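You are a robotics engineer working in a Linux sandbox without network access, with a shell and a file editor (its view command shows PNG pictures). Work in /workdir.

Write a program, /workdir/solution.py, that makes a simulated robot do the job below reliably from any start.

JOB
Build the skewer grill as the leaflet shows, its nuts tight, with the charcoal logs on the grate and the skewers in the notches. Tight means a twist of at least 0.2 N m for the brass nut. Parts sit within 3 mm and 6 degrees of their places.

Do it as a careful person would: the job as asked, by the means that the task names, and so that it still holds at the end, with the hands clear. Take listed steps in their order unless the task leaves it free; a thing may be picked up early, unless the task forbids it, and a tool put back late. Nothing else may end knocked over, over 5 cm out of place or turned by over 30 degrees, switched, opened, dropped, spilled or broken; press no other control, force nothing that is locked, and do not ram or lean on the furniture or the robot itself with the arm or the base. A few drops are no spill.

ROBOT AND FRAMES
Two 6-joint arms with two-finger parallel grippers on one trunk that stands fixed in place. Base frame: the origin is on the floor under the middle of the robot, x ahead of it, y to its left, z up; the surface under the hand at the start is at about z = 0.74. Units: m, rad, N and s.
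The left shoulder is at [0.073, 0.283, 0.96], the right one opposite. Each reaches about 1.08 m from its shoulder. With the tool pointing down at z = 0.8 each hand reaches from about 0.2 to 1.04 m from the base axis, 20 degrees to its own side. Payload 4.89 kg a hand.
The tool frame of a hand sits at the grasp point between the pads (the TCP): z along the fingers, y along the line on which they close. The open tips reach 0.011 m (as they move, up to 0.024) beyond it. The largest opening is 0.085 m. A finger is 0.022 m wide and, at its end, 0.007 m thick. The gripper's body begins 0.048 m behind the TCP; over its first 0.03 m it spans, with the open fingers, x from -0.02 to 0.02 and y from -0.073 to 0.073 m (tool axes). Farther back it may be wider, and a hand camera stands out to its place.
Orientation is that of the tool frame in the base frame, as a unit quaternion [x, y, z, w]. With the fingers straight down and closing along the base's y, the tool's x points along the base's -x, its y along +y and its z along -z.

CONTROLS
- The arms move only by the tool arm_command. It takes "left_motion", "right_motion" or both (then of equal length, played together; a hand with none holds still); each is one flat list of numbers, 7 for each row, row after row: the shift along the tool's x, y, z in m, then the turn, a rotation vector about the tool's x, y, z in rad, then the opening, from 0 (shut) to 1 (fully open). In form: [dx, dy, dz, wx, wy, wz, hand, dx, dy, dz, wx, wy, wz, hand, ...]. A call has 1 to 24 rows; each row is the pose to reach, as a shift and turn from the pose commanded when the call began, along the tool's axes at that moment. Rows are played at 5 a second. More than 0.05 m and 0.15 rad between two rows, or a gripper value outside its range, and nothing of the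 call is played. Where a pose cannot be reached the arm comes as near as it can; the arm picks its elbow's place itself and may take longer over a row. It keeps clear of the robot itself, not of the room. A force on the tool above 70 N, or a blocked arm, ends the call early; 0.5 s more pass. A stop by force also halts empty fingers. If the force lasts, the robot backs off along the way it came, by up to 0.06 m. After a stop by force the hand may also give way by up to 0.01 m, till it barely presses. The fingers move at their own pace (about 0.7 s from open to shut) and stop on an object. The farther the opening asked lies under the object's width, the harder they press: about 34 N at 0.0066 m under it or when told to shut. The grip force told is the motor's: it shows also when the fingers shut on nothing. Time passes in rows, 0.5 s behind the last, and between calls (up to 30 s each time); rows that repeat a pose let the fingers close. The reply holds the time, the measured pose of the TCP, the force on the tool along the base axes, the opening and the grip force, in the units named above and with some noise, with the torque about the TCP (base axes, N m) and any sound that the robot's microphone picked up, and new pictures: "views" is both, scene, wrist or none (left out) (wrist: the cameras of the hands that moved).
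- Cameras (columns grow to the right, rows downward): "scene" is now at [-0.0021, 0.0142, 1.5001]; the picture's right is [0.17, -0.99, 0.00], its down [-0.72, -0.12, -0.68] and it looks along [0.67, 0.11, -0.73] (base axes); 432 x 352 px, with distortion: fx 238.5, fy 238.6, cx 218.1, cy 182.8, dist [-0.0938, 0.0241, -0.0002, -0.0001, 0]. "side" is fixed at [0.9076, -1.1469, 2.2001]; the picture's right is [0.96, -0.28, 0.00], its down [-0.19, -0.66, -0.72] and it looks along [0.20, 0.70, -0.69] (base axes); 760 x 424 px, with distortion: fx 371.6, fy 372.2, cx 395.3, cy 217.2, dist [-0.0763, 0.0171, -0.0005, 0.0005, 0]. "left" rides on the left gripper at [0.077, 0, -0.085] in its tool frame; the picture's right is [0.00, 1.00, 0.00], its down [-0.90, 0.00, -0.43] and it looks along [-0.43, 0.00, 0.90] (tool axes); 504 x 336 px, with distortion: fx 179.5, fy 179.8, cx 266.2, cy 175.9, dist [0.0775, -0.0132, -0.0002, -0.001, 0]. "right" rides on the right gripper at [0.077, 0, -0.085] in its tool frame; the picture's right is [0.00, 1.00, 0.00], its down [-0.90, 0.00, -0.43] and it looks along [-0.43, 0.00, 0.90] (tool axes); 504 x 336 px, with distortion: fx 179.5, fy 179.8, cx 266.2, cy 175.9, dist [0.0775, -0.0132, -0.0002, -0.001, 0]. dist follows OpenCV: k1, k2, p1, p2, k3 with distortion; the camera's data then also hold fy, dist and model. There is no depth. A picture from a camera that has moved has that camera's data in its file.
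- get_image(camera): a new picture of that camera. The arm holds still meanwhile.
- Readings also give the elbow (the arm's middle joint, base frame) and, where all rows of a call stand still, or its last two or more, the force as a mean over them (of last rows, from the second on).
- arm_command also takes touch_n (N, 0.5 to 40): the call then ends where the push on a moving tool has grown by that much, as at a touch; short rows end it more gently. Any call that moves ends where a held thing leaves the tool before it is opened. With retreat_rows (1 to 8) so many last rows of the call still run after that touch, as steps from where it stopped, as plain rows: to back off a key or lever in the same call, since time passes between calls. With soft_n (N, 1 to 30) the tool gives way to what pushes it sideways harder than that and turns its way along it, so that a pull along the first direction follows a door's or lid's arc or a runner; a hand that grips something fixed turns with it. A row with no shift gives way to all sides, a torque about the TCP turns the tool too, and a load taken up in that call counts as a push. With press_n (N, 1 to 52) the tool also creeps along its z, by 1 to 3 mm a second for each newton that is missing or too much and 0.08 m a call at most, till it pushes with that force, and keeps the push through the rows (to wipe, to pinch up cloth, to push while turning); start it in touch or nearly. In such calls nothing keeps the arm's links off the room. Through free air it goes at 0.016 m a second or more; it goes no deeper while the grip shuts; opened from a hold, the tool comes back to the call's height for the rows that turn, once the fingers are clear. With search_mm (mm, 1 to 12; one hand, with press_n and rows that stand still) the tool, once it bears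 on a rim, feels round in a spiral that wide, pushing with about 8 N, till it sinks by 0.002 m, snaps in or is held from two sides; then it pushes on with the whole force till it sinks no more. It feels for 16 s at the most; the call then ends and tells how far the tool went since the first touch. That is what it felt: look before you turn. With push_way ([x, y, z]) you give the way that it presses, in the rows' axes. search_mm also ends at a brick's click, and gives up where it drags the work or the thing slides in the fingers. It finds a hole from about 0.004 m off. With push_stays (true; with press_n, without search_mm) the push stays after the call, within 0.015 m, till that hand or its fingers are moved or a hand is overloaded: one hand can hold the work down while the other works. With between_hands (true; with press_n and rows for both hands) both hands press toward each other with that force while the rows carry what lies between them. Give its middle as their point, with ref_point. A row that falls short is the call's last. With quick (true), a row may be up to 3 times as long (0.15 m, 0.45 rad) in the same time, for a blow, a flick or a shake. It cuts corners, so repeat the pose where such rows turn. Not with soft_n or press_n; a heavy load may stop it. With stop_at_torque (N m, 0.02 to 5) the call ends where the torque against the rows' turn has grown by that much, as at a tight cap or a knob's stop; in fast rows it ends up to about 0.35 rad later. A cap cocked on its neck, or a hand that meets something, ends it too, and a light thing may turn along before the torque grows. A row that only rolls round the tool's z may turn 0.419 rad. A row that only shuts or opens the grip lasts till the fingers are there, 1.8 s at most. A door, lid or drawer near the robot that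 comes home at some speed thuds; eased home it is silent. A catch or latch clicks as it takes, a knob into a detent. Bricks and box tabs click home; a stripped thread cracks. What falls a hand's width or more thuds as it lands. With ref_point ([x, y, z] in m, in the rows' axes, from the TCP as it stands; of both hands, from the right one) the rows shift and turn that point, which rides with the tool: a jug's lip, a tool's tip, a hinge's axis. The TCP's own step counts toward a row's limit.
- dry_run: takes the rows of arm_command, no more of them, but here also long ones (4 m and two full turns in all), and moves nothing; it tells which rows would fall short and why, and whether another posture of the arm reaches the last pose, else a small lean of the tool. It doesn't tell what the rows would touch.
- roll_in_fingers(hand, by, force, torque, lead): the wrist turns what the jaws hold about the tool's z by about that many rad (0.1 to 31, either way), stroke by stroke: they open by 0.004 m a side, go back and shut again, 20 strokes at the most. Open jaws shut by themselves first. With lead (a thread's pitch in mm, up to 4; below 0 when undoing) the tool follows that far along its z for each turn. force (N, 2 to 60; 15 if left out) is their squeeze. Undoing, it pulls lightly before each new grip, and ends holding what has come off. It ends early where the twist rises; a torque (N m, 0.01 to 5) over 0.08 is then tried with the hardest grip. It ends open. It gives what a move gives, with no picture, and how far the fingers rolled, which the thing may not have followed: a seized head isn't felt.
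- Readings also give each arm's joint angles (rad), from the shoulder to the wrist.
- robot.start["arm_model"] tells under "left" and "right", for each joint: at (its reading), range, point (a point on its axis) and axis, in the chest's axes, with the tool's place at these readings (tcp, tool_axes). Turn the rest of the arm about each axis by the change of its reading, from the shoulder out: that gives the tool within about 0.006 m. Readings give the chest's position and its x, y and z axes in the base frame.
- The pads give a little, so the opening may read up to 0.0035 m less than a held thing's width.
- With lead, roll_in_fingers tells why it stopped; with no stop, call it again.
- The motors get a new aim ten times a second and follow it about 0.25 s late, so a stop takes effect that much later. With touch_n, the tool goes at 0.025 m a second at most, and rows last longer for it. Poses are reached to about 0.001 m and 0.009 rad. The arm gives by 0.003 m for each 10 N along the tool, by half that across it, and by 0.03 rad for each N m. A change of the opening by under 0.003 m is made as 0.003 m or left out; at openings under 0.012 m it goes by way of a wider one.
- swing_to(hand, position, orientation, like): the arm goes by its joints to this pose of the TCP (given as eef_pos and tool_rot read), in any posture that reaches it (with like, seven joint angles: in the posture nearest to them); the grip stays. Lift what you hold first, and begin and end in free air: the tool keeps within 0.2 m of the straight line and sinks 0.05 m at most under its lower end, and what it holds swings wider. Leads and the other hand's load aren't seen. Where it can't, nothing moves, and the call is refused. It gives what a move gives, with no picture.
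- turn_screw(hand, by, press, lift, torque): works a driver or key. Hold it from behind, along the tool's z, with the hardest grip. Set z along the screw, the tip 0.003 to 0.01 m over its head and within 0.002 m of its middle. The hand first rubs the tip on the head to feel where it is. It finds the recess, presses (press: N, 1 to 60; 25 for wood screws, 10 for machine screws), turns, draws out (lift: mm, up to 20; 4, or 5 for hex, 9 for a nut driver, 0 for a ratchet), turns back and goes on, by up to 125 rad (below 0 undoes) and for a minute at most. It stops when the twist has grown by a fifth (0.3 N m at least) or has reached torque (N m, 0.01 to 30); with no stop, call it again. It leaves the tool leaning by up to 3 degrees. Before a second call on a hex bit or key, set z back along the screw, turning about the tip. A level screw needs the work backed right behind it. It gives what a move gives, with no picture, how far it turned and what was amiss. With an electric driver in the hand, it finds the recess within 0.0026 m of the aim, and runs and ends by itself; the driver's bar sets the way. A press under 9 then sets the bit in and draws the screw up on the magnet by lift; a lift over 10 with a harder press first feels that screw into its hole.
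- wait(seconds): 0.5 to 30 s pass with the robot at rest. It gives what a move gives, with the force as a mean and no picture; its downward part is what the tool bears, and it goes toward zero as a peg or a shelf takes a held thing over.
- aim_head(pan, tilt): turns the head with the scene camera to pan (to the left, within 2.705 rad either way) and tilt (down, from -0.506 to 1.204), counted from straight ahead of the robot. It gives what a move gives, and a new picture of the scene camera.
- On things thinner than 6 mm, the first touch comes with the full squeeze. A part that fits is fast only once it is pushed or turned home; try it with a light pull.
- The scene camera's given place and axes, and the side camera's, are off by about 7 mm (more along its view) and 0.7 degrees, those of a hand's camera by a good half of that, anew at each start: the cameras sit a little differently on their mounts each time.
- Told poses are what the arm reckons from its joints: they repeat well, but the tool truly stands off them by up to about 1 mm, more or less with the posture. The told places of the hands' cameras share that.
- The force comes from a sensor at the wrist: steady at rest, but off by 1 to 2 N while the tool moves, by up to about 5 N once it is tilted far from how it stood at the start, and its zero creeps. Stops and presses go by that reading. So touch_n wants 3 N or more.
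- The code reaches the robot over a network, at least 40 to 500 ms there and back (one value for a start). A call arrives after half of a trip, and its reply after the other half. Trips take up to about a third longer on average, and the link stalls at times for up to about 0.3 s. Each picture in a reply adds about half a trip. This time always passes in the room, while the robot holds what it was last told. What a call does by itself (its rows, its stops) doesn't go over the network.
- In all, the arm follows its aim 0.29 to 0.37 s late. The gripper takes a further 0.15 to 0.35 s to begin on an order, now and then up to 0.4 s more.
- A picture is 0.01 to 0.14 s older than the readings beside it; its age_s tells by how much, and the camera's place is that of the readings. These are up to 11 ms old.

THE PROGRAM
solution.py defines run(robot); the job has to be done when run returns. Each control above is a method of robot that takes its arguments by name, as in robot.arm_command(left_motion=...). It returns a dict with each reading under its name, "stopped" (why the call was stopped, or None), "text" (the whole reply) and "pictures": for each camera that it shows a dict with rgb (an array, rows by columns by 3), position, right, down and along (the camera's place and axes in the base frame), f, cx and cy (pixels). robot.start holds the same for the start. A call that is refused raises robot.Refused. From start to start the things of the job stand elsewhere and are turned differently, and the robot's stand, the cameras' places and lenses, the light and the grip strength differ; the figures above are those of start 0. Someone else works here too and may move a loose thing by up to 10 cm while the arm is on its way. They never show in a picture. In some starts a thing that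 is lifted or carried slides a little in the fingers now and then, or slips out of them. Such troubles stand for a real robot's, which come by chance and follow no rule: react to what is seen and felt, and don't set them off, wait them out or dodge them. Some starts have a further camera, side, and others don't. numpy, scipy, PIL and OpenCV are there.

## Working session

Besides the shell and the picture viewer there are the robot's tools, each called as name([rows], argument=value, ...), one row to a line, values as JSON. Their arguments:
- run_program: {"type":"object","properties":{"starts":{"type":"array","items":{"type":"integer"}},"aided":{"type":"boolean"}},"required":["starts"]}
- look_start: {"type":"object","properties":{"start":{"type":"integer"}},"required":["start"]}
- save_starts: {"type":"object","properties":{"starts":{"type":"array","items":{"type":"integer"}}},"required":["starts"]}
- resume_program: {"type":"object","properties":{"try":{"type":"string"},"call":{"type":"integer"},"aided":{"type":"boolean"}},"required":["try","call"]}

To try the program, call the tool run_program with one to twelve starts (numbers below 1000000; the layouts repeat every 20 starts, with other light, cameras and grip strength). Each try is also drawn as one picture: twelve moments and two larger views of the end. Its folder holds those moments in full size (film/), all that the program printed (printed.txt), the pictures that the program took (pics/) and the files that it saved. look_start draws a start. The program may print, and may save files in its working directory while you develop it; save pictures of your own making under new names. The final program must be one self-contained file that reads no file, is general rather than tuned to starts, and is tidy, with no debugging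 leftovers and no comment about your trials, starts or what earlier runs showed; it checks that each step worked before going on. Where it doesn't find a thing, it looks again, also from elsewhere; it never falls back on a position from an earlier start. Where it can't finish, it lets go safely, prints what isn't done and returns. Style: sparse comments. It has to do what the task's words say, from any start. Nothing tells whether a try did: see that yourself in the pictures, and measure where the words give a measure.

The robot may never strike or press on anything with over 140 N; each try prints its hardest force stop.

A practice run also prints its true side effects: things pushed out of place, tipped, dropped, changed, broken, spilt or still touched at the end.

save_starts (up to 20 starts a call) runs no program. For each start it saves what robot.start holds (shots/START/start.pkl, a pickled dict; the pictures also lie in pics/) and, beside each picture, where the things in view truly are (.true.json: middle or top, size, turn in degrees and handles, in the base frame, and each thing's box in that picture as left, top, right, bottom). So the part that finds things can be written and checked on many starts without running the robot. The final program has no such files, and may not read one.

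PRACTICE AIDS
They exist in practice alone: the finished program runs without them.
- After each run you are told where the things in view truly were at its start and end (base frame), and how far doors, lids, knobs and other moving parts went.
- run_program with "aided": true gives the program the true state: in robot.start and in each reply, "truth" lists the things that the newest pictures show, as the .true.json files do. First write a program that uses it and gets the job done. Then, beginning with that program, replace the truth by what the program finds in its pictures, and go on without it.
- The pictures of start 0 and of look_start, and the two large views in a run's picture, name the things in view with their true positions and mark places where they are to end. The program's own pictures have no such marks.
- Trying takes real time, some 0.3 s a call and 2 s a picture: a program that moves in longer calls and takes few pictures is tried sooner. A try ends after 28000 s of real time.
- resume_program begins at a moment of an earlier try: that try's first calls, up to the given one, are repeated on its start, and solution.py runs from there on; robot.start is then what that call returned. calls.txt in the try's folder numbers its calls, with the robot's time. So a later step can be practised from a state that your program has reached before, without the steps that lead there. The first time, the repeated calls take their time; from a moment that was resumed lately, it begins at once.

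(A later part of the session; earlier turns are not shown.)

```bash
cd /workdir; sed -n 620,1130p solution.py
```

```text
    fit([thing], views, others, slack, reaches)
    return evidence([thing], views, others)


def nearest_views(views, thing):
    return sorted(views, key=lambda v: np.linalg.norm(v.T[:3, 3] - thing.middle))[:10]


def guesses(kind, count, views, known, table, area=WORKTOP):
    """Rough places on the table or the board where things of a kind seem to lie, apart from those known."""
    def allowed(xy):
        free = within(table, xy, 0.06 if kind in ('leaflet', 'board') else 0.003)
        for thing in known:
            if thing.kind != 'board' or kind == 'board':
                free &= ~within(thing.footprint(), xy, -0.12 if (thing.kind, kind) == ('leaflet', 'board') else -0.005)
        return free

    found = proposals(kind, views, area, count, allowed)
    for thing, board in itertools.product(found, [t for t in known if t.kind == 'board']):
        thing.T = raised(thing.T, BOARD * MM * within(board.footprint(), thing.middle[:2]))
    return found


def confirmed(found, count, views, known, table):
    """The best of the guesses that the pictures bear out."""
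    scores = {t: settle(t, nearest_views(views, t), known, ON_TABLE, ROUGH) or 0 for t in found}
    kept = []
    for thing in sorted(found, key=lambda t: -scores[t]):
        if (scores[thing] > SURE.get(thing.kind, 0.5) and within(table, thing.middle[:2])
                and not any(within(t.footprint(), thing.middle[:2], -0.003) for t in kept)):
            kept.append(thing)
    return kept[:count]


def find_point(skewer, views, others):
    """Turns a skewer's axes end for end where the pictures show that its stick tapers at the other end."""
    along, aside = np.meshgrid(np.r_[77:87, 94:102], np.arange(-6, 6.1, 0.5))
    tapers = {1: [], -1: []}
    for view, end in itertools.product(views, tapers):
        points = apply(skewer.T, np.stack([end * along, aside, np.full(along.shape, 11)], -1) * MM)
        if unhidden(view, points[::12, ::17].reshape(-1, 3), [t for t in others if t is not skewer]).all():
            red, _, blue = sample(view.rgb, view.project(points)).astype(float).transpose(2, 0, 1)
            wood = (red - blue) - (red - blue)[[0, -1]].mean(0)
            shaft, tip = wood[:, :10].sum(), wood[:, 10:].sum()
            if shaft > 1000:
                tapers[end].append((np.clip(tip / shaft, 0, 1), np.linalg.norm(view.T[:3, 3] - points[0, 0]) ** -2))
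    ahead, behind = (np.average([0.5] + [t for t, _ in seen], weights=[0.1] + [w for _, w in seen]) for seen in tapers.values())
    if ahead > behind:
        skewer.T = skewer.T @ pose(yaw=np.pi)


# ---------------------------------------------------------------- finding a part that may lie any way up

TONES = {'table': {BLUE: 1}, 'frame': {DARK: 0.95, GREEN: 0.05}, 'board': {GREY: 0.95, BEIGE: 0.1, GLARE: 0.6},
         'grate': {GREY: 0.45, BEIGE: 0.5, DARK: 0.05, GREEN: 0.02, GLARE: 0.3}, 'log': {DARK: 1},
         'long brick': {BEIGE: 1, GLARE: 0.3}, 'short brick': {RED: 1}, 'rail': {GREY: 0.85, DARK: 0.12, BEIGE: 0.03, GLARE: 0.5},
         'nut': {BRASS: 0.75, GREEN: 0.15, BEIGE: 0.08}, 'skewer': {MEAT: 0.5, BEIGE: 0.25, GREEN: 0.1, BRASS: 0.05}}
# Rolls about a part's length that leave its outline much the same.
LIKENESSES = {'grate': (0, np.pi), 'nut': (0, np.pi), 'log': (0, np.pi / 6), 'rail': np.arange(6) * np.pi / 3}
SHELVES = (0, BOARD, FLOOR, FLOOR + 18, POST, POST + 2, POST + 5)
FOCAL, CENTRE = 120, np.array([170, 115])
RAYS = np.stack([*np.meshgrid(*(np.arange(-c, c + 1) / FOCAL for c in CENTRE)), np.ones(2 * CENTRE[::-1] + 1)], -1).astype(np.float32)


def tones(kind):
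    """How likely each class of colour is on a kind of thing; anything may show on unknown ground."""
    return np.array([0.03 + TONES[kind].get(tone, 0) if kind in TONES else 1 for tone in range(UNSEEN + 1)], np.float32)


class Surprise:
    """A view without its distortion: where its colours speak for a kind of part rather than for the things known."""

    def __init__(self, view, kind, known, table):
        self.T = view.T
        world = RAYS @ self.T[:3, :3].T
        self.depth = (TABLE - self.T[2, 3]) / np.minimum(world[..., 2], -0.05)
        behind = np.where(within(table, self.T[:2, 3] + world[..., :2] * self.depth[..., None], 0.015), len(known), -1)
        for number, thing in enumerate(known):
            behind[self.paint(thing, self.depth)] = number
        seen = sample(labels(view), view.project(apply(self.T, RAYS)), cv2.INTER_NEAREST)
        expected = np.array([tones(k) for k in [t.kind for t in known] + ['table', None]])[behind, seen]
        gain = np.clip(np.log(tones(kind)[seen] / cv2.dilate(expected, np.ones((3, 3)))) / 2.5, -1, 1) * (seen != UNSEEN)
        self.gain = cv2.GaussianBlur(gain, (0, 0), 0.7)

    def paint(self, thing, depth):
        """Enters a thing in a picture of depths. Tells which rays now end on it."""
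        T, covered = inv(self.T) @ thing.T, np.zeros(depth.shape, bool)
        for solid, planes in zip(thing.shape.solids, thing.shape.planes):
            corners = apply(T, solid)
            pixels = corners[:, :2] / np.maximum(corners[:, 2:], 0.01) * FOCAL + CENTRE
            (x0, y0), (x1, y1) = np.clip([pixels.min(0), pixels.max(0) + 2], 0, 2 * CENTRE + 1).astype(int)
            planes = (planes @ inv(T)).astype(np.float32)
            slope = RAYS[y0:y1, x0:x1] @ planes[:, :3].T
            t = -planes[:, 3] / np.where(slope == 0, 1e-9, slope)
            enter, leave = np.where(slope < 0, t, 0).max(-1), np.where(slope >= 0, t, 9).min(-1)
            hit = enter < np.minimum(leave, depth[y0:y1, x0:x1])
            depth[y0:y1, x0:x1][hit] = enter[hit]
            covered[y0:y1, x0:x1] |= hit
        return covered

    def at(self, points):
        """For points in the camera's axes: the gain, and whether a known thing hides them."""
        z = np.maximum(points[..., 2], 0.02)
        x, y = (np.clip(points[..., k] / z * FOCAL + CENTRE[k] + 0.5, 0, 2 * CENTRE[k]).astype(np.int32) for k in (0, 1))
        hidden = z > self.depth[y, x] + 0.002
        return self.gain[y, x] * ~hidden, hidden

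    def sources(self, count, random):
        """Points along the rays that the known things leave unexplained."""
        odds = np.maximum(self.gain.ravel().astype(float) - 0.15, 1e-9)
        rays = random.choice(len(odds), count, p=odds / odds.sum())
        depth = self.depth.ravel()[rays] - 0.16 * random.random(count) ** 2
        return apply(self.T, RAYS.reshape(-1, 3)[rays] * depth[:, None])


def worth(shape, poses, surprises, some):
    """How much of what is unexplained a shape would explain in each pose: 1 at best, for one that shows its mean outline."""
    points, normals, bare = shape.skin
    points, normals, bare = points[some], normals[some], bare[:, some]
    total, buried, ideal = 0, True, 0
    for surprise in surprises:
        T = (inv(surprise.T) @ poses).astype(np.float32)
        seen = points @ T[:, :3, :3].transpose(0, 2, 1) + T[:, None, :3, 3]
        eyes = -np.einsum('nij,ni->nj', T[:, :3, :3], T[:, :3, 3])
        facing = np.maximum(eyes @ normals.T - (points * normals).sum(1), 0) * bare[(eyes @ DIRECTIONS.T).argmax(1)]
        gain, hidden = surprise.at(seen)
        total = total + (gain * facing / np.maximum(seen[..., 2], 0.05) ** 3).mean(1)
        buried = buried & hidden
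        ideal += 0.25 / (surprise.T[2, 3] - TABLE) ** 2
    return total / ideal - 0.5 * buried.mean(1)


def explained(part, surprises):
    """As worth, but from the part's exact outline."""
    total = sum(s.gain[s.paint(part, s.depth + 0.002)].sum() for s in surprises)
    return total / sum(part.shape.area / 4 * (FOCAL / (s.T[2, 3] - TABLE)) ** 2 for s in surprises)


def swarm(kind, surprises, allowed):
    """Rough poses of a stray part: random tries, of which the best are shaken ever more gently."""
    shape, random = SHAPES[kind], np.random.default_rng(0)
    spots = np.vstack([surprise.sources(8000, random) for surprise in surprises])
    spots = spots[allowed(spots[:, :2])]
    spots = spots[np.argsort(-sum(s.at(apply(inv(s.T), spots))[0] for s in surprises))[:1 + len(spots) // 4]]
    if not len(spots):
        return []
    count = 8000
    ups = [group[random.integers(len(group))] for group, _, _ in RESTS[kind] for _ in range(12)]
    turns = (Rotation.from_rotvec(random.normal(size=(count, 3)) * random.choice((0.02, 0.25, 0.8), (count, 1)) * (1, 1, 0))
             * Rotation.from_rotvec(random.random((count, 1)) * 2 * np.pi * Z)
             * Rotation.from_rotvec(random.choice([turning(up, Z) for up in ups], count)))
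    poses = np.tile(np.eye(4), (count, 1, 1))
    poses[:, :3, :3], poses[:, :3, 3] = turns.as_matrix(), random.choice(spots, count) - turns.apply(random.choice(shape.inner, count))
    levers = np.array([np.hypot(*np.delete(shape.high - shape.middle, k)) for k in range(3)])

    def rated(poses, stride):
        some = slice(random.integers(stride), None, stride)
        return np.concatenate([worth(shape, poses[k:k + 500], surprises, some) for k in range(0, len(poses), 500)])

    scores = rated(poses, 12)
    for kept, step in zip(np.geomspace(250, 30, 40).astype(int), np.geomspace(0.012, 0.0015, 40)):
        best = np.argsort(-scores)[:kept]
        shake = random.normal(size=(kept, 12, 6)) * step * random.choice((0, 0.4, 1.3), (kept, 12, 6))
        shake[:, 0] = 0
        moves = np.tile(np.eye(4), (kept, 12, 1, 1))
        moves[..., :3, :3] = Rotation.from_rotvec((shake[..., 3:] / levers).reshape(-1, 3)).as_matrix().reshape(kept, 12, 3, 3)
        moves[..., :3, 3] = shake[..., :3] + shape.middle - moves[..., :3, :3] @ shape.middle
        tries = poses[best, None] @ moves
        scores = rated(tries.reshape(-1, 4, 4), 1 + kept // 20).reshape(kept, 12)
        poses, scores = tries[np.arange(kept), scores.argmax(1)], scores.max(1)
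    distinct = []
    for T in poses[np.argsort(-scores)]:
        if all(shape.depth(apply(inv(other) @ T, shape.corners)).min() < -0.005 for other in distinct):
            distinct.append(T)
    return distinct[:4]


def at_rest(part):
    """The part in each of the ways of lying level that are near its pose."""
    for ups, _, _ in RESTS[part.kind]:
        up = max((part.T[:3, :3] @ up for up in ups), key=lambda up: up[2])
        if up[2] > np.cos(1.1):
            yield Thing(part.kind, turn_about(part.middle, turning(up, Z)) @ part.T)


def hunt(kind, views, known, table, allowed):
    """The stray part of a kind that the pictures show best, or None."""
    surprises = [Surprise(view, kind, known, table) for view in views]
    shape, found = SHAPES[kind], []

    def rate(part, slack, bonus):
        shown = settle(part, nearest_views(views, part), known, slack, ROUGH) or 0
        gain = explained(part, surprises)
        gap, height = clearance(shape, part.T, known), part.bottom - TABLE
        amiss = max(-gap, -height, gap * (height > 0.0005 or not bonus))
        part.right_axes()
        found.append((shown + gain + bonus - np.clip(40 * (amiss - 0.001), 0, 0.5), shown, gain, part))

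    def rate_near(rough):
        part = Thing(kind, rough)
        rate(part, leeway(10, 10, 10, 0.3, 0.3, 0.3, pose(shape.middle)), 0)
        for level in at_rest(part):
            steps = [TABLE + shelf * MM - level.bottom for shelf in SHELVES]
            for step in [step for step in steps if abs(step) < 0.012]:
                rate(Thing(kind, raised(level.T, step)), level_leeway(level), 0.17)
            rate(level, level_leeway(level, 10), 0.05)

    rolls, random = [turn_about(shape.middle, roll * X) for roll in LIKENESSES.get(kind, (0,))], np.random.default_rng(0)
    for rough, roll in itertools.product(swarm(kind, surprises, allowed), rolls):
        rate_near(rough @ roll)
    for _ in range(20 if found else 0):
        found.sort(key=lambda entry: -entry[0])
        if found[0][2] < 0:
            break
        shake = random.normal(size=6) * (0.008, 0.005, 0.005, 0.3, 0.03, 0.03)
        rate_near(found[random.integers(3) % len(found)][3].T @ twist(shake) @ rolls[random.integers(len(rolls))])
    found.sort(key=lambda entry: -entry[0])
    return next((part for score, shown, gain, part in found
                 if shown > 0.45 and gain > 0.05 * (shown < 0.8) and score > 0.65 and allowed(part.middle[:2])), None)


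# ---------------------------------------------------------------- arms

DOWN = np.diag([-1.0, 1.0, -1.0, 1.0])
GRIPPERS = {}
NO_WAY = 100
SPAN = 0.811
WEDGE = Shape([np.vstack([box((-213, 213), (-4, 165), (0,)), box((-213, 213), (148, 165), (272,))])], step=12)


class Trouble(Exception):
    """Something went otherwise than planned; a new look may mend it."""


class Stuck(Exception):
    """The job cannot go on."""


def gripper(opening):
    key = round(opening / 0.002)
    if key not in GRIPPERS:
        GRIPPERS[key] = Shape(finger_solids(key * 0.002) + PALM + HOUSINGS, step=7)
    return GRIPPERS[key]


def clearance(shape, T, things, enough=0.03):
    """The least gap between a shape at T and the things; below zero where they overlap."""
    least, middle = enough, apply(T, shape.middle)
    for thing in things:
        other = WEDGE if thing.kind == 'leaflet' else thing.shape
        if np.linalg.norm(thing.middle - middle) > shape.radius + other.radius + enough:
            continue
        between = inv(thing.T) @ T
        for solid, points in ((other, apply(between, shape.points)), (shape, apply(inv(between), other.points))):
            points = points[((points > solid.low - enough) & (points < solid.high + enough)).all(1)]
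            if len(points):
                least = min(least, -solid.depth(points).max())
    return least


def lean_and_yaw(T):
    up = -T[:3, 2]
    lean = unit(np.cross((0, 0, 1), up)) * np.arccos(np.clip(up[2], -1, 1))
    return lean, yaw_of(twist(np.r_[0, 0, 0, -lean]) @ T @ DOWN)


def tool_pose(xyz, yaw, lean=(0, 0, 0)):
    return twist(np.r_[xyz, lean]) @ pose(yaw=yaw) @ DOWN


def told_tool(reply, side):
    T = pose(reply[side + '_eef_pos'])
    T[:3, :3] = Rotation.from_quat(reply[side + '_tool_rot']).as_matrix()
    return T


class Arm:
    def __init__(self, robot, side):
        self.robot, self.side, self.sign = robot, side, 1 if side == 'left' else -1
        model = robot.start['arm_model'][side]
        self.base = np.add(robot.start['chest position'], model['point'][0])
        self.camera = Camera(inv(told_tool(robot.start, side)) @ camera_pose(robot.start['pictures'][side]))
        self.grip, self.shut, self.held, self.hold = STROKE, 0, None, None
        self.read(robot.start)

    def read(self, reply):
        side = self.side
        self.T = told_tool(reply, side)
        self.opening, self.force = reply[side + '_opening'], np.array(reply[side + '_force'])
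        self.stopped, self.view = reply['stopped'], None
        picture = (reply.get('pictures') or {}).get(side)
        if picture:
            self.view = View(self.camera, picture, self.T, self.opening)
        if self.held:
            self.held.T = self.T @ self.hold
            if 'left the tool' in (self.stopped or '') or self.opening < self.shut + 0.0015:
                kind, self.held = self.held.kind, None
                raise Trouble(f'the {kind} has slipped out of the fingers')

    def posture(self, T):
        """The arm's heading, how far it is stretched, and the turn of its last joint, for a tool pose."""
        wrist = T[:3, 3] - 0.242 * T[:3, 2] - self.base
        heading = np.arctan2(wrist[1], wrist[0]) + self.sign * np.arcsin(min(1, 0.134 / np.hypot(*wrist[:2])))
        c, s = np.cos(heading), np.sin(heading)
        joint = wrist - 0.1 * unit(np.cross(T[:3, 2], (-s, c, 0)))
        return heading, np.hypot(joint @ (c, s, 0), joint[2]), wrap(lean_and_yaw(T)[1] - heading)

    def strain(self, *poses):
        """Zero for easy poses, 1 at the limits of reach, more beyond them."""
        postures = [self.posture(T) for T in poses]
        return max(max(0, (span - 0.7) / (SPAN - 0.702), (0.3 - span) / 0.1, (abs(roll) - 2.6) / 0.33) for _, span, roll in postures)

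    def effort(self, T, lift):
        strain = self.strain(T, raised(T, lift))
        return strain ** 2 + NO_WAY * (strain > 1)

    def line(self, A, B, step=0.04):
        (lean_a, _), (lean_b, _) = lean_and_yaw(A), lean_and_yaw(B)
        (head_a, _, roll_a), (head_b, _, roll_b) = self.posture(A), self.posture(B)
        if abs(roll_b) > 3:
            roll_b = roll_a + wrap(roll_b - roll_a)
        turn = abs(head_b + roll_b - head_a - roll_a) + 0.3 * abs(head_b - head_a) + np.linalg.norm(lean_b - lean_a)
        count = max(np.linalg.norm(B[:3, 3] - A[:3, 3]) / step, turn / 0.13, 1)
        if count <= 1.5:
            shares = np.arange(1, np.ceil(count) + 1) / np.ceil(count)
        else:
            shares = np.cumsum([0.5] + [1] * int(np.ceil(count - 1)) + [0.5])
        out = []
        for t in shares / shares[-1]:
            xyz, lean = A[:3, 3] + t * (B[:3, 3] - A[:3, 3]), lean_a + t * (lean_b - lean_a)
            heading = self.posture(tool_pose(xyz, 0, lean))[0]
            out.append(self.within_reach(tool_pose(xyz, heading + roll_a + t * (roll_b - roll_a), lean)))
        return out

    def within_reach(self, T):
        for _ in range(3):
            T = pose(max(0, self.posture(T)[1] - SPAN) * unit((self.base - T[:3, 3]) * (1, 1, 0))) @ T
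        return T

    def path(self, goals, step=0.04):
        return [T for A, B in zip([self.T] + goals, goals) for T in self.line(A, B, step)]

    def rows(self, poses):
        return [float(x) for T in poses for x in (*untwist(inv(self.T) @ T), self.grip / STROKE)]

    def move(self, *goals, step=0.04, look=False, grip=None):
        if grip is not None:
            self.grip = float(np.clip(grip, 0, STROKE))
        play({self: self.path(list(goals), step) if goals else [self.T]}, look)

    def feel(self, goal, force, look=False):
        """Moves slowly to the goal. Tells whether a touch ended the move."""
        play({self: self.path([goal], 0.005)}, look, touch_n=force)
        return self.stopped is not None

    def home_in(self, goal):
        """Moves till the ends of the held part lie as the goal has them."""
        ends = apply(self.hold, box(*zip(self.held.shape.low, self.held.shape.high)))
        for _ in range(4):
            self.move(goal)
            if abs(apply(self.T, ends) - apply(goal, ends))[:, :2].max() < 0.5 * MM:
                break

    def roll(self, **options):
        reply = self.robot.roll_in_fingers(hand=self.side, **options)
        self.read(reply)
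        self.grip = self.opening
        return reply.get('fingers rolled', 0)


def play(paths, look=False, **options):
    """Plays the arms' paths together. A stop that was asked for ends them early; any other is a trouble."""
    count = max(map(len, paths.values())) + look
    for first in range(0, count, 24):
        rows = range(first, min(first + 24, count))
        motions = {arm.side + '_motion': arm.rows([poses[min(i, len(poses) - 1)] for i in rows]) for arm, poses in paths.items()}
        if look and (options or rows[-1] == count - 1):
            options['views'] = 'wrist'
        reply = next(iter(paths)).robot.arm_command(**motions, **options)
        for arm in paths:
            arm.read(reply)
        if reply['stopped'] and not options.keys() & {'touch_n', 'stop_at_torque'}:
            raise Trouble(f'an arm was stopped: {reply["stopped"]}')
        if reply['stopped']:
            break


# ---------------------------------------------------------------- grips

# For upright parts: the width between the pads, then heights of the finger tips and shifts along the part, the best first: mm.
GRIPS = {'grate': (58, (5,), (-35, 35, 0)), 'log': (32, (5, 9), (0, -12, 12)), 'long brick': (18, (35, 47), (0, -15, 15, -30, 30)),
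         'short brick': (18, (35, 47), (0, -15, 15)), 'rail': (4, (7,), (0, -46, 46)), 'nut': (25, (3,), (0,)),
         'skewer': (22, (3,), (0, -28.5, 28.5))}
# For parts that lie any way: the lines on which the fingers can close, and the width there in mm.
JAWS = {'grate': [((Y,), 58), ((Z,), 18)], 'log': [(fan(Z, Y, 3, np.pi), 28), (fan(Y, Z, 3, np.pi), 32), ((X,), 60)],
        'long brick': [((Y,), 18), ((Z,), 60)], 'short brick': [((Y,), 18), ((Z,), 60)], 'rail': [((Y,), 4), ((Y, Z), 22)],
        'nut': [(fan(X, Y, 8, np.pi), 25), ((Z,), 14.2)], 'skewer': [(fan(Y, Z, 12, np.pi), 22)]}
WEIGHTS = {'grate': 4, 'rail': 2.8, 'long brick': 1.5, 'short brick': 1.2, 'log': 0.4, 'nut': 0.4, 'skewer': 0.3}
MOST_LEAN = 0.96

# A grasp is the tool's pose in the part's axes; a take adds the arm, the opening, and a slight lean that the grip undoes.
Grasp = collections.namedtuple('Grasp', 'cost T width')
Take = collections.namedtuple('Take', 'cost arm grasp opening approach')


def turns_of(kind):
    count = 12 if kind == 'nut' else 2
    return [pose(yaw=a) for a in np.arange(count) * 2 * np.pi / count]


def squeeze(kind, width):
    """The opening to ask for. The full force could break a skewer, and a nut needs less."""
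    return width - 0.005 if kind in ('nut', 'skewer') else 0


def pad_axes(tool):
    """Axes between the pads: y along the line on which they close, z as near to straight up as their plane allows."""
    close = tool[:3, 1]
    return axes(tool[:3, 3], close, unit(Z - close * close[2]))


def pinch(shift, width, tips, lean):
    """The tool's pose in an upright part's axes, leaning about the line on which the fingers close."""
    tip = np.array([shift - 11 * np.cos(lean) * np.sin(2 * lean), 0, tips + 11 * abs(np.sin(lean))]) * MM
    return pose(tip, pitch=lean) @ pose((0, 0, tip_reach(width * MM))) @ DOWN


@functools.cache
def upright_grasps(kind):
    """The grasps in which a part can be put in its place.

    A leaning hand holds a heavy part by its middle only. A skewer is best held with its blunt end under the camera.
    """
    width, heights, shifts = GRIPS[kind]
    leans = (0,) if kind == 'nut' else (0, -45, 45) if kind == 'grate' else (0, -15, 15, -30, 30)
    grasps = [Grasp((lean / 15) ** 2 + WEIGHTS[kind] * abs(shift) / 50 + 2 * (tips != heights[0]) + 3 * (kind == 'skewer' and turn[0, 0] < 0),
                    turn @ pinch(shift, width, tips, np.radians(lean)), width * MM)
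              for turn, tips, shift, lean in itertools.product(turns_of(kind), heights, shifts, leans)
              if not (lean and shift and WEIGHTS[kind] > 2)]
    return sorted(grasps, key=lambda grasp: grasp.cost)


def landing(kind, grasp, width):
    """The cheapest (cost, pose over the origin) in which to set a held part down: upright, or as near to it as can be."""
    shape, back, best = SHAPES[kind], -grasp[:3, 2], (NO_WAY, None)
    for (ups, regrips, slack), easy in itertools.product(RESTS[kind], (0.7, 0)):
        up = max(ups, key=lambda up: up @ back)
        lean = angle_between(up, back)
        tilt = np.clip(lean - easy, 0, slack)
        cost = 8 * regrips + 2 * (lean - tilt) ** 2 + 3 * tilt
        if lean - tilt < MOST_LEAN and cost < best[0]:
            up = Rotation.from_rotvec(unit(turning(up, back)) * tilt).apply(up)
            T = twist(np.r_[0, 0, 0, turning(up, Z)]) @ pose(-shape.middle)
            T = raised(T, -shape.lowest(T))
            if min(gripper(min(STROKE, width + spare)).lowest(T @ grasp) for spare in (0, 0.01)) > 0.0015:
                best = cost, T
    return best


def faces(shape, close, width):
    """Points of a part's middle plane where both pads would bear on it, and those where it is too thick for them."""
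    plane = axes(shape.middle, close, unit(np.cross(close, X + 1e-6 * Y)))
    low, high = (f(apply(inv(plane), shape.corners), axis=0) for f in (np.min, np.max))
    points = apply(plane, box(np.arange(low[0] + 0.0005, high[0], 0.001), (0,), np.arange(low[2] + 0.0005, high[2], 0.001)))
    bears, thick = ([shape.depth(points + side * (width / 2 + extra) * close) > 0 for side in (1, -1)] for extra in (-0.0005, 0.001))
    return points[np.all(bears, axis=0)], points[np.any(thick, axis=0)]


def pad_places(part, A, width, bearing, thick):
    """Grasps with the tool's axes along those of A, rated by how deep, how wide and how near its middle they hold the part."""
    (x, _, z), (thick_x, _, thick_z) = (apply(inv(A), points).T for points in (bearing, thick))
    centre = apply(inv(A), part.shape.inner.mean(0))[::2]
    found, step = [], min(0.006, part.shape.radius / 8)
    for aside in np.arange(np.ceil(x.min() / step), x.max() / step) * step:
        strip = np.stack([x, z], -1)[abs(x - aside) < 0.011]
        first = strip[:, 1].min(initial=1)
        last = min(strip[:, 1].max(initial=-1) + 0.008, thick_z[abs(thick_x - aside) < 0.013].min(initial=1) - 0.002)
        for tip in np.arange(first + 0.004, min(last, first + 0.045), 0.0025):
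            patch = strip[(strip[:, 1] < tip) & (strip[:, 1] > tip - 0.038)]
            if len(patch) > 15:
                load = WEIGHTS[part.kind] * np.linalg.norm(patch.mean(0) - centre) / np.linalg.norm(patch.std(0))
                cost = (load / 8) ** 2 + 4 * max(0, 1 - (tip - first) / 0.014) ** 2 + 40 * abs(patch[:, 0].mean() - aside)
                found += [(cost, len(patch), A @ pose((aside, 0, tip - tip_reach(width))))] * int(load < 16)
    most = max((area for _, area, _ in found), default=1)
    return [(cost + 2 * (1 - area / most) ** 2, T) for cost, area, T in found]


def any_grasps(part):
    """The grasps in which a part can be lifted as it lies and set down again, the cheapest first."""
    down, grasps = -part.T[2, :3], []
    for close, width in [(close, width * MM) for ways, width in JAWS[part.kind] for close in ways if abs(close @ down) < 0.75]:
        bearing, thick = faces(part.shape, close, width)
        plumb = axes(part.shape.middle, close, unit(down - close * (close @ down)))
        for lean in np.radians((0, -12, 12, -25, 25, -37, 37, -45, 45, -52, 52)):
            A = plumb @ pose(pitch=lean)
            tilt = angle_between(A[:3, 2], down)
            places = pad_places(part, A, width, bearing, thick) if tilt < MOST_LEAN else []
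            for (cost, T), flip in itertools.product(places, (np.eye(4), pose(yaw=np.pi))):
                if gripper(width).lowest(part.T @ T @ flip) > TABLE + 0.0015:
                    grasps.append(Grasp(cost + 2 * tilt ** 2 + landing(part.kind, T @ flip, width)[0], T @ flip, width))
    return sorted((grasp for grasp in grasps if grasp.cost < NO_WAY), key=lambda grasp: grasp.cost)


def fingertip_places(part, goal, failures):
    """Tool poses, in a part's axes, with the shut fingertips on its top and the hand leaning toward the goal: the best first."""
    points, normals, _ = part.shape.skin
    tops = apply(part.T, points[normals @ part.T[2, :3] > 0.85])
    tops = tops[np.unique((tops / 0.006).round(), axis=0, return_index=True)[1]]
    tops = tops[np.argsort(np.linalg.norm(tops - part.middle, axis=1))[:40]]
    pads = apply(pose((0, 0, tip_reach(0))), box((-11, 11), (-7, 7), (0,)) * MM)
    axis, rated = unit(np.cross(Z, apply(goal, part.shape.middle) - part.middle)), []
```

```bash
cd /workdir; sed -n 1130,1520p solution.py
```

```text
    axis, rated = unit(np.cross(Z, apply(goal, part.shape.middle) - part.middle)), []
    for yaw, lean in itertools.product(np.arange(8) * np.pi / 4, (0, 0.35, 0.7)):
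        T = tool_pose((0, 0, 0), yaw_of(part.T) + yaw, lean * axis)
        corners = apply(T, pads)
        tip = corners[corners[:, 2] < corners[:, 2].min() + 0.002].mean(0)
        for top in tops:
            tool = pose(top - tip) @ T
            cost = 100 * np.linalg.norm((top - part.middle)[:2]) + 3 * lean ** 2 + sum(np.allclose(F, tool, atol=0.01) for F in failures[-8:])
            rated.append((cost, inv(part.T) @ tool))
    return [touch for _, touch in sorted(rated, key=lambda pair: pair[0])]


def hand_gap(T, opening, things):
    """The room round the hand at a pose; the table counts only where the hand all but touches it."""
    hand = gripper(opening)
    return clearance(hand, T, things) if hand.lowest(T) > TABLE + 0.0015 else -1


# ---------------------------------------------------------------- the job

# Where the parts go, in the leaflet's order and the frame's own axes: mm and a turn.
PLACES = {
    'grate': [(0, 0, FLOOR, 0)],
    'log': [(u, 0, FLOOR + 18, 0) for u in (0, -70.5, 70.5)],
    'long brick': [(u, v, FLOOR, 0) for u in (-63.4, 63.4) for v in (-STUD_V, STUD_V)],
    'short brick': [(u, 0, FLOOR, QUARTER) for u in (-STUD_U, STUD_U)],
    'rail': [(0, v, POST, 0) for v in (-STUD_V, STUD_V)],
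    'nut': [(u, v, POST + 5, 0) for u, v in ((STUD_U, STUD_V), (-STUD_U, -STUD_V), (STUD_U, -STUD_V), (-STUD_U, STUD_V))],
    'skewer': [(u, 0, POST + 2, QUARTER) for u in NOTCHES],
}

# Heights over its seat at which a part meets its guides, under which it has gone in, and at which the fingers
# have to stop; then the shift allowed: mm.
Fit = collections.namedtuple('Fit', 'entry inside stop play')
FITS = {kind: Fit(*np.array(mm) * MM) for kind, mm in {
    'grate': (9, 6, 4.5, 4), 'log': (2, 4, 0, 2.3), 'long brick': (60, 8, 0, 4), 'short brick': (60, 8, 0, 4),
    'rail': (17, 6, 0, 4), 'nut': (12, 9, 0, 4), 'skewer': (10, 4, 0, 2.8)}.items()}

SURVEY = [(0.52, 0.15, 0, 0), (0.72, 0.15, 0, 0), (0.80, 0.38, 50, 10), (0.76, 0.58, -50, 0),
          (0.60, 0.40, -100, 15), (0.50, 0.55, -20, -10), (0.60, 0.42, 80, 10), (0.66, 0.36, 0, 20)]
HIGH = 1.05
CLEAR = TABLE + 0.135
TIGHT = 0.26
STEPS = 80

NEAR_FRAME = leeway(5, 5, 0.3, 1e-4, 1e-4, 0.03)
SEATED = leeway(5, 5, 0.2, 0.002, 0.002, 0.1)

# Where a part that did not go in is tried next: along and across it in mm, and a turn.
TRIALS = [(0, 0, 0), (0, 0, 0), (1.2, 0, 0), (-1.2, 0, 0), (0, 1.2, 0), (0, -1.2, 0), (0, 0, 0.008), (0, 0, -0.008)]


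def seat_of(place):
    return pose(np.array(place[:3]) * MM, place[3])


class Job:
    def __init__(self, robot):
        self.robot = robot
        self.arms = [Arm(robot, 'left'), Arm(robot, 'right')]
        self.fixtures, self.loose, self.placed = {}, [], {}
        self.table = self.frame_began = None
        self.active, self.failures = self.arms[0], []

    @property
    def frame(self):
        return self.fixtures['frame']

    def scene(self, *without):
        things = [*self.fixtures.values(), *self.loose, *self.placed.values()] + [arm.held for arm in self.arms if arm.held]
        return [t for t in things if t not in without]

    def open_places(self, kind):
        return [place for place in PLACES[kind] if (kind, place) not in self.placed]

    def missing(self, kind):
        return len(self.open_places(kind)) - sum(t.kind == kind for t in self.loose)

    def next_kind(self):
        return next((kind for kind in PLACES if self.open_places(kind)), None)

    def on_frame(self, part):
        return clearance(part.shape, part.T, [self.frame, *self.placed.values()]) < 0.004 or within(self.frame.footprint(), part.middle[:2])

    # -------- getting about

    @staticmethod
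    def parking(arm):
        return tool_pose((0.45, 0.6 * arm.sign, 1.1), 0)

    def park(self, arm):
        if np.linalg.norm(arm.T[:3, 3] - self.parking(arm)[:3, 3]) > 0.02:
            arm.move(*self.route(arm, self.parking(arm)))

    def route(self, arm, goal):
        """Up, across and down to the goal, round the leaflet if it is in the way."""
        carried = [(gripper(arm.opening), np.eye(4))] + [(arm.held.shape, arm.hold) for _ in [0] if arm.held]
        things, best = self.scene(arm.held), None
        hang = max(T[2, 3] - shape.lowest(T @ at) for shape, at in carried for T in (arm.T, goal))
        for lift, back in ((0, 0), (0, 0.1), (0.05, 0), (0, 0.2), (0.05, 0.2), (0, 0.3), (0.17, 0)):
            way = [raised(T, max(0, CLEAR + hang + lift - T[2, 3])) for T in (arm.T, goal)]
            if back:
                x = max(way[0][0, 3], way[1][0, 3]) - back
                way[1:1] = [pose((min(0, x - T[0, 3]), 0, 0)) @ T for T in way]
            poses = [T for A, B in zip(way, way[1:]) for T in arm.line(A, B)]
            gap = min(clearance(shape, T @ at, things) for shape, at in carried for T in poses)
            worth = min(gap, 0.015) - 0.1 * max(0, arm.strain(*poses) - 1)
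            if best is None or worth > best[0] + 0.002:
                best = worth, way
            if worth >= 0.015:
                break
        way = [arm.T] + best[1]
        return [B for A, B in zip(way, way[1:]) if not np.allclose(A, B, atol=1e-3) and not np.allclose(B, goal, atol=1e-3)] + [goal]

    def travel(self, arm, goal, **options):
        for other in self.arms:
            if other is not arm:
                self.park(other)
        self.active = arm
        if 'grip' in options and arm.T[2, 3] < CLEAR - 0.005:
            arm.move(raised(arm.T, CLEAR - arm.T[2, 3]))
        arm.move(*self.route(arm, goal), **options)

    # -------- looking

    def look_everywhere(self):
        left, right = self.arms
        if self.fixtures:
            self.park(self.active)
        play({arm: arm.path([tool_pose((*arm.T[:2, 3], HIGH + 0.03), 0)]) for arm in self.arms})
        views = []
        for x, y, yaw, pitch in SURVEY:
            goal = pose((x, y, HIGH), np.radians(yaw), np.radians(pitch)) @ DOWN
            play({left: left.path([goal]), right: right.path([pose((0, -0.62, 0)) @ goal])}, look=True)
            views += [arm.view for arm in self.arms]
        play({arm: arm.path([self.parking(arm)]) for arm in self.arms})
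        return views, WORKTOP

    def look_round(self, spot):
        """Three pictures of a spot, from a little way off to three sides."""
        def poses(arm):
            heading = arm.posture(tool_pose((*spot, 0.97), 0))[0]
            goals = [pose((*spot, 0.97), heading + turn) @ pose((0.01, 0, 0)) @ DOWN for turn in (-1.8, 0, 1.8)]
            return [self.drawn_in(arm, goal) for goal in goals]

        arm = min(self.arms, key=lambda a: a.strain(tool_pose((*spot, 0.97), 0)) + 0.5 * (a is not self.active))
        views = []
        for goal in poses(arm)[::1 if arm.posture(arm.T)[2] < 0 else -1]:
            self.travel(arm, goal, look=True, grip=STROKE)
            views.append(arm.view)
        return views, (spot[0] - 0.22, spot[0] + 0.22, spot[1] - 0.22, spot[1] + 0.22)

    def drawn_in(self, arm, goal):
        """The goal, moved toward the robot as far as reach and the leaflet call for."""
        back = unit((arm.base - goal[:3, 3]) * (1, 1, 0))
        for _ in range(15):
            if arm.posture(goal)[1] > 0.79 or clearance(gripper(STROKE), goal, self.fixtures.values()) < 0.02:
                goal = pose(0.02 * back) @ goal
        return goal

    def survey(self):
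        views, area = self.look_everywhere()
        self.table = table_outline(views)
        rough = []
        for kind in ('leaflet', 'frame', 'board', 'grate', 'rail', 'short brick', 'long brick', 'log'):
            rough += guesses(kind, len(PLACES.get(kind, [0])), views, rough, self.table)
        fit([t for t in rough if t.kind not in ('grate', 'board')], views, rough, cameras=[arm.camera for arm in self.arms],
            reaches=(6, 6, 5, 5, 4, 4, 3, 3, 2, 2, 1.5, 1))
        for kind in ('leaflet', 'frame', 'board'):
            self.find_fixture(kind, views, area)
        if 'frame' not in self.fixtures:
            raise Stuck('the frame is not in sight')
        for kind in ('grate', 'rail', 'short brick', 'long brick', 'log', 'skewer', 'nut'):
            count = len(PLACES[kind])
            for part in confirmed(guesses(kind, count + 2, views, self.scene(), self.table), count, views, self.scene(), self.table):
                self.admit(part, views)
        self.frame_began = self.frame.T[:3, 3]
        for arm in self.arms:
            self.calibrate(arm, [v for v in views if v.camera is arm.camera])
        skewers = [t for t in self.loose if t.kind == 'skewer']
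        if skewers:
            views += self.look_round(np.mean([t.middle[:2] for t in skewers], axis=0))[0]
        for skewer in skewers:
            fit([skewer], views[-3:], self.scene(), reaches=ROUGH)
            find_point(skewer, views, self.scene())

    def calibrate(self, arm, views):
        """Finds how a hand camera sits, from close pictures of the frame with the wrist turned five ways."""
        spot = (*self.frame.T[:2, 3] + (-0.03, 0.09 * arm.sign), 0.92)
        for turn in (2.6, 1.3, 0, -1.3, -2.6):
            self.travel(arm, self.drawn_in(arm, tool_pose(spot, arm.posture(tool_pose(spot, 0))[0] + turn)), look=True)
            views.append(arm.view)
        steady = [t for t in self.scene() if t.kind in ('frame', 'long brick', 'short brick', 'rail', 'log')]
        fit(steady, views, self.scene(), cameras=[arm.camera], reaches=(3, 2, 2, 1.5, 1, 1, 1, 1))

    def take_stock(self, views, area):
        """Checks what is believed to lie in an area against new pictures, and looks there for what is missing."""
        def in_area(xy, margin=0.0):
            return (xy > np.add(area[::2], margin)).all(-1) & (xy < np.add(area[1::2], -margin)).all(-1)

        def stays(thing):
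            if not in_area(thing.middle[:2], 0.03):
                return True
            if thing is self.frame:
                return self.frame_stays(nearest_views(views, thing))
            began = thing.T
            score = settle(thing, nearest_views(views, thing), self.scene(), level_leeway(thing), ROUGH)
            if score is None or score < 0.6:
                thing.T = began
            return score is None or score >= 0.4

        def gather():
            for kind in PLACES:
                while self.missing(kind) > 0:
                    part = hunt(kind, views, self.scene(), self.table, lambda xy: in_area(xy) & within(self.table, xy, 0.005))
                    if part is None:
                        break
                    self.admit(part, views)

        for kind in ('leaflet', 'frame', 'board'):
            if kind not in self.fixtures or not stays(self.fixtures[kind]):
                self.find_fixture(kind, views, area)
        gather()
        before = self.scene()
        self.loose = [t for t in self.loose if stays(t)]
        if area is not WORKTOP and in_area(self.frame.middle[:2], 0.18):
            self.inspect(views)
        if self.scene() != before:
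            gather()

    def admit(self, part, views):
        """Lists a part that has been found: as placed if it sits in an open place, else as loose."""
        if part.kind == 'skewer':
            find_point(part, views, self.scene())
        place = next((place for place in self.open_places(part.kind) if part.kind != 'nut' and self.sits(part, place)), None)
        if place:
            self.placed[part.kind, place] = part
        else:
            self.loose.append(part)

    def find_fixture(self, kind, views, area):
        old = self.fixtures.get(kind)
        known = [t for t in self.fixtures.values() if t is not old]
        for new in confirmed(guesses(kind, 3, views, known, self.table, area), 1, views, known, self.table):
            self.fixtures[kind] = new
            if old and kind == 'frame':
                new.T = max((new.T @ turn for turn in turns_of(kind)), key=lambda T: T[:3, 0] @ old.T[:3, 0])
                self.carry_placed(old.T)

    def carry_placed(self, frame_was):
        for part in self.placed.values():
            part.T = self.frame.T @ inv(frame_was) @ part.T

    def uncovered(self):
        """The kinds whose placed parts can still be taken out again."""
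        kinds = {kind for kind, _ in self.placed}
        covers = {'grate': 'log', 'log': 'skewer', 'long brick': 'rail', 'short brick': 'rail', 'rail': 'nut', 'nut': 'nut'}
        return [kind for kind in kinds if covers.get(kind) not in kinds]

    def seats(self, part, place):
        """The ways round in which a part may sit, in the frame's axes; the skewers all point the same way."""
        seats = [seat_of(place) @ turn for turn in turns_of(part.kind)]
        skewers = [t for t in self.placed.values() if t.kind == part.kind == 'skewer' and t is not part]
        return [T for T in seats if all((self.frame.T @ T)[:3, 0] @ t.T[:3, 0] > 0 for t in skewers[:1])]

    def nearest_seat(self, part, place):
        return max((self.frame.T @ seat for seat in self.seats(part, place)), key=lambda T: T[:3, 0] @ part.T[:3, 0])

    def misfit(self, part, place):
        """A part's shift and turn from its place."""
        return untwist(inv(self.nearest_seat(part, place)) @ part.T) * (1, 1, 1, part.kind != 'skewer', 1, part.kind != 'nut')

    def sits(self, part, place):
        """Between the rails a log is hard to mend, so there it is left alone up to the job's limit."""
        off, fit_ = self.misfit(part, place), FITS[part.kind]
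        allowed = fit_.play if self.open_places('rail') else max(fit_.play, 0.0028)
        return np.hypot(*off[:2]) < allowed and abs(off[2]) < min(fit_.inside, 0.004) and abs(off[3:]).max() < 0.08

    def inspect(self, views):
        """Placed parts that are not seen in their places count as missing. A fit from afar has to be clearly the better one."""
        for (kind, place), part in list(self.placed.items()):
            if kind in self.uncovered():
                part.T = seat = self.nearest_seat(part, place)
                near = settle(part, views, self.scene(), SEATED, FINE[4:]), part.T
                part.T = seat
                fit([part], views, self.scene(), SEATED, ROUGH)
                score = settle(part, views, self.scene(), SEATED)
                if near[0] is not None and near[0] > (score or 0) - 0.035:
                    score, part.T = near
                if score is not None and (score < 0.5 or not self.sits(part, place)):
                    del self.placed[kind, place]

    def frame_stays(self, views):
        """Fits the frame, together with the finished steps that give good edges. Tells whether it was there."""
        frame, began = self.frame, self.frame.T
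        seats = {part: inv(began) @ part.T for part in self.placed.values()}
        riders = [t for t in seats if t.kind in ('grate', 'long brick', 'short brick', 'rail') and not self.open_places(t.kind)]

        def put_at(T):
            frame.T = T
            for part, seat in seats.items():
                part.T = T @ seat

        def fit_from(shift, reaches):
            put_at(pose((*began[:2, 3], TABLE), yaw_of(began)) @ pose(shift))
            fit([frame], views, self.scene(), NEAR_FRAME, reaches, riders=riders)
            put_at(frame.T)
            return evidence([frame, *riders], views, self.scene()), frame.T

        score, found = fit_from((0, 0, 0), FINE)
        for way, far in itertools.product(fan(X, Y, 8), (0.006, 0.014)):
            if score is not None and score < 0.68:
                other = fit_from(way * far, ROUGH)
                if (other[0] or 0) > score + 0.1:
                    score, found = other
        there = score is None or score > 0.4
        put_at(found if there else began)
        return there

    def sight_frame(self, arm):
        if not self.frame_stays([arm.view]):
            raise Trouble('the frame is not where it was')

    def sight_loose(self, arm, part, close=False):
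        """Only a close picture tells which side of a nut is up."""
        score = settle(part, [arm.view], self.scene(), level_leeway(part))
        if close and part.kind == 'nut' and score is not None:
            turned = Thing('nut', part.T @ turn_about(part.shape.middle, np.pi * X))
            if (settle(turned, [arm.view], self.scene(part), level_leeway(turned)) or 0) > max(score + 0.1, 0.6):
                part.T = turned.T
                raise Trouble('the nut lies the other way up')
        if score is not None and score < 0.45:
            self.loose.remove(part)
            raise Trouble(f'the {part.kind} is not where it was')

    def sight_held(self, arm, knocked=False):
        """A lifted part may slide down in the fingers, or swing about them if it is held off its middle or has met something."""
        part, began = arm.held, arm.held.T
        pads = inv(began) @ pad_axes(arm.T)
        lever = apply(inv(pads), part.shape.middle)[0]
        best = settle(part, [arm.view], self.scene(), leeway(0.1, 0.2, 0.1, 5e-4, 1e-3, 0.004, pads), FINE[2:]), part.T
        ways = (1, -1) if knocked else [np.sign(lever)] if abs(lever) > 0.02 else []
        nudges = [pose((0, 0, -drop)) for drop in (0.002, 0.007, 0.012) if not knocked]
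        nudges += [pose(pitch=swing * way) for swing in (0.05, 0.15, 0.3, 0.5, 0.8) for way in ways]
        sliding = leeway(0.1 + 30 * abs(lever), 0.2, 5, 5e-4, 0.003 + max(abs(lever), 0.05 * knocked), 0.004, pads)
        for nudge in nudges:
            if best[0] is not None and best[0] < (0.45 if part.kind == 'skewer' else 0.85):
                part.T = began @ pads @ nudge @ inv(pads)
                score = settle(part, [arm.view], self.scene(), sliding, ROUGH) or 0
                if score > max(best[0] + 0.12, 0.5) and (knocked or part.middle[2] < apply(began, part.shape.middle)[2]):
                    best = score, part.T
        score, part.T = best
        lost = score is not None and score < 0.35
        part.T = began if lost else part.T
        arm.hold = inv(arm.T) @ part.T
        if lost or angle_between(part.T[:3, 2], began[:3, 2]) > 0.08:
            raise Trouble(f'the {part.kind} does not sit in the fingers as it should')

    def search(self, spot):
        """Looks at a spot, then at the frame, then everywhere, till no part is missing. What turns up far off is looked at again."""
        for look in (lambda: self.look_round(spot), lambda: self.look_round(self.frame.T[:2, 3]), self.look_everywhere):
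            known, (views, area) = self.scene(), look()
            self.take_stock(views, area)
            for part in [t for t in self.loose if t not in known]:
                if part in self.loose and (area is WORKTOP or np.linalg.norm(part.middle[:2] - np.reshape(area, (2, 2)).mean(1)) > 0.1):
                    self.loose.remove(part)
                    self.take_stock(*self.look_round(part.middle[:2]))
            if not any(self.missing(kind) > 0 for kind in PLACES):
                return

    # -------- choosing what to do

    def ways_to_take(self, part, grasps):
        """The takes that the arms can make of a part, the cheapest first."""
        others, takes = self.scene(part), []
        for grasp in grasps:
            if len(takes) > 24 and grasp.cost > min(take.cost for take in takes) + 3 or len(takes) > 150:
                break
            way = pad_axes(part.T @ grasp.T)[:3, 2]
            for roll in (0, 0.05, -0.05, 0.1, -0.1, 0.15, -0.15)[:7 if part.upright and not self.on_frame(part) else 1]:
                approach = pose(roll=roll) @ grasp.T
                tool = part.T @ approach
                efforts = {arm: arm.effort(tool, 0.045) + 0.3 * (arm is not self.active) for arm in self.arms}
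                openings = [min(STROKE, grasp.width + spare) for spare in (0.03, 0.02, 0.012, 0.007) if spare > 2.5 * abs(roll) * part.shape.high[2]]
                if min(efforts.values()) >= NO_WAY or -tool[2, 2] < np.cos(MOST_LEAN) or not openings or hand_gap(tool, grasp.width, others) < 0.0005:
                    continue
                gap, opening = max((min(hand_gap(tool, opening, others), (opening - grasp.width) / 2, 0.01), opening) for opening in openings)
                if gap > 0.001 and all(hand_gap(pose(back * way) @ tool, opening, self.scene()) > 0.0005 for back in (0.0, 0.02, 0.05)):
                    for arm in [arm for arm in self.arms if efforts[arm] < NO_WAY]:
                        eye = apply(raised(tool, 0.03), arm.camera.mount[:3, 3])
                        cost = grasp.cost + efforts[arm] + 20 * abs(roll) + 4 * (1 - gap / 0.01) ** 2
```

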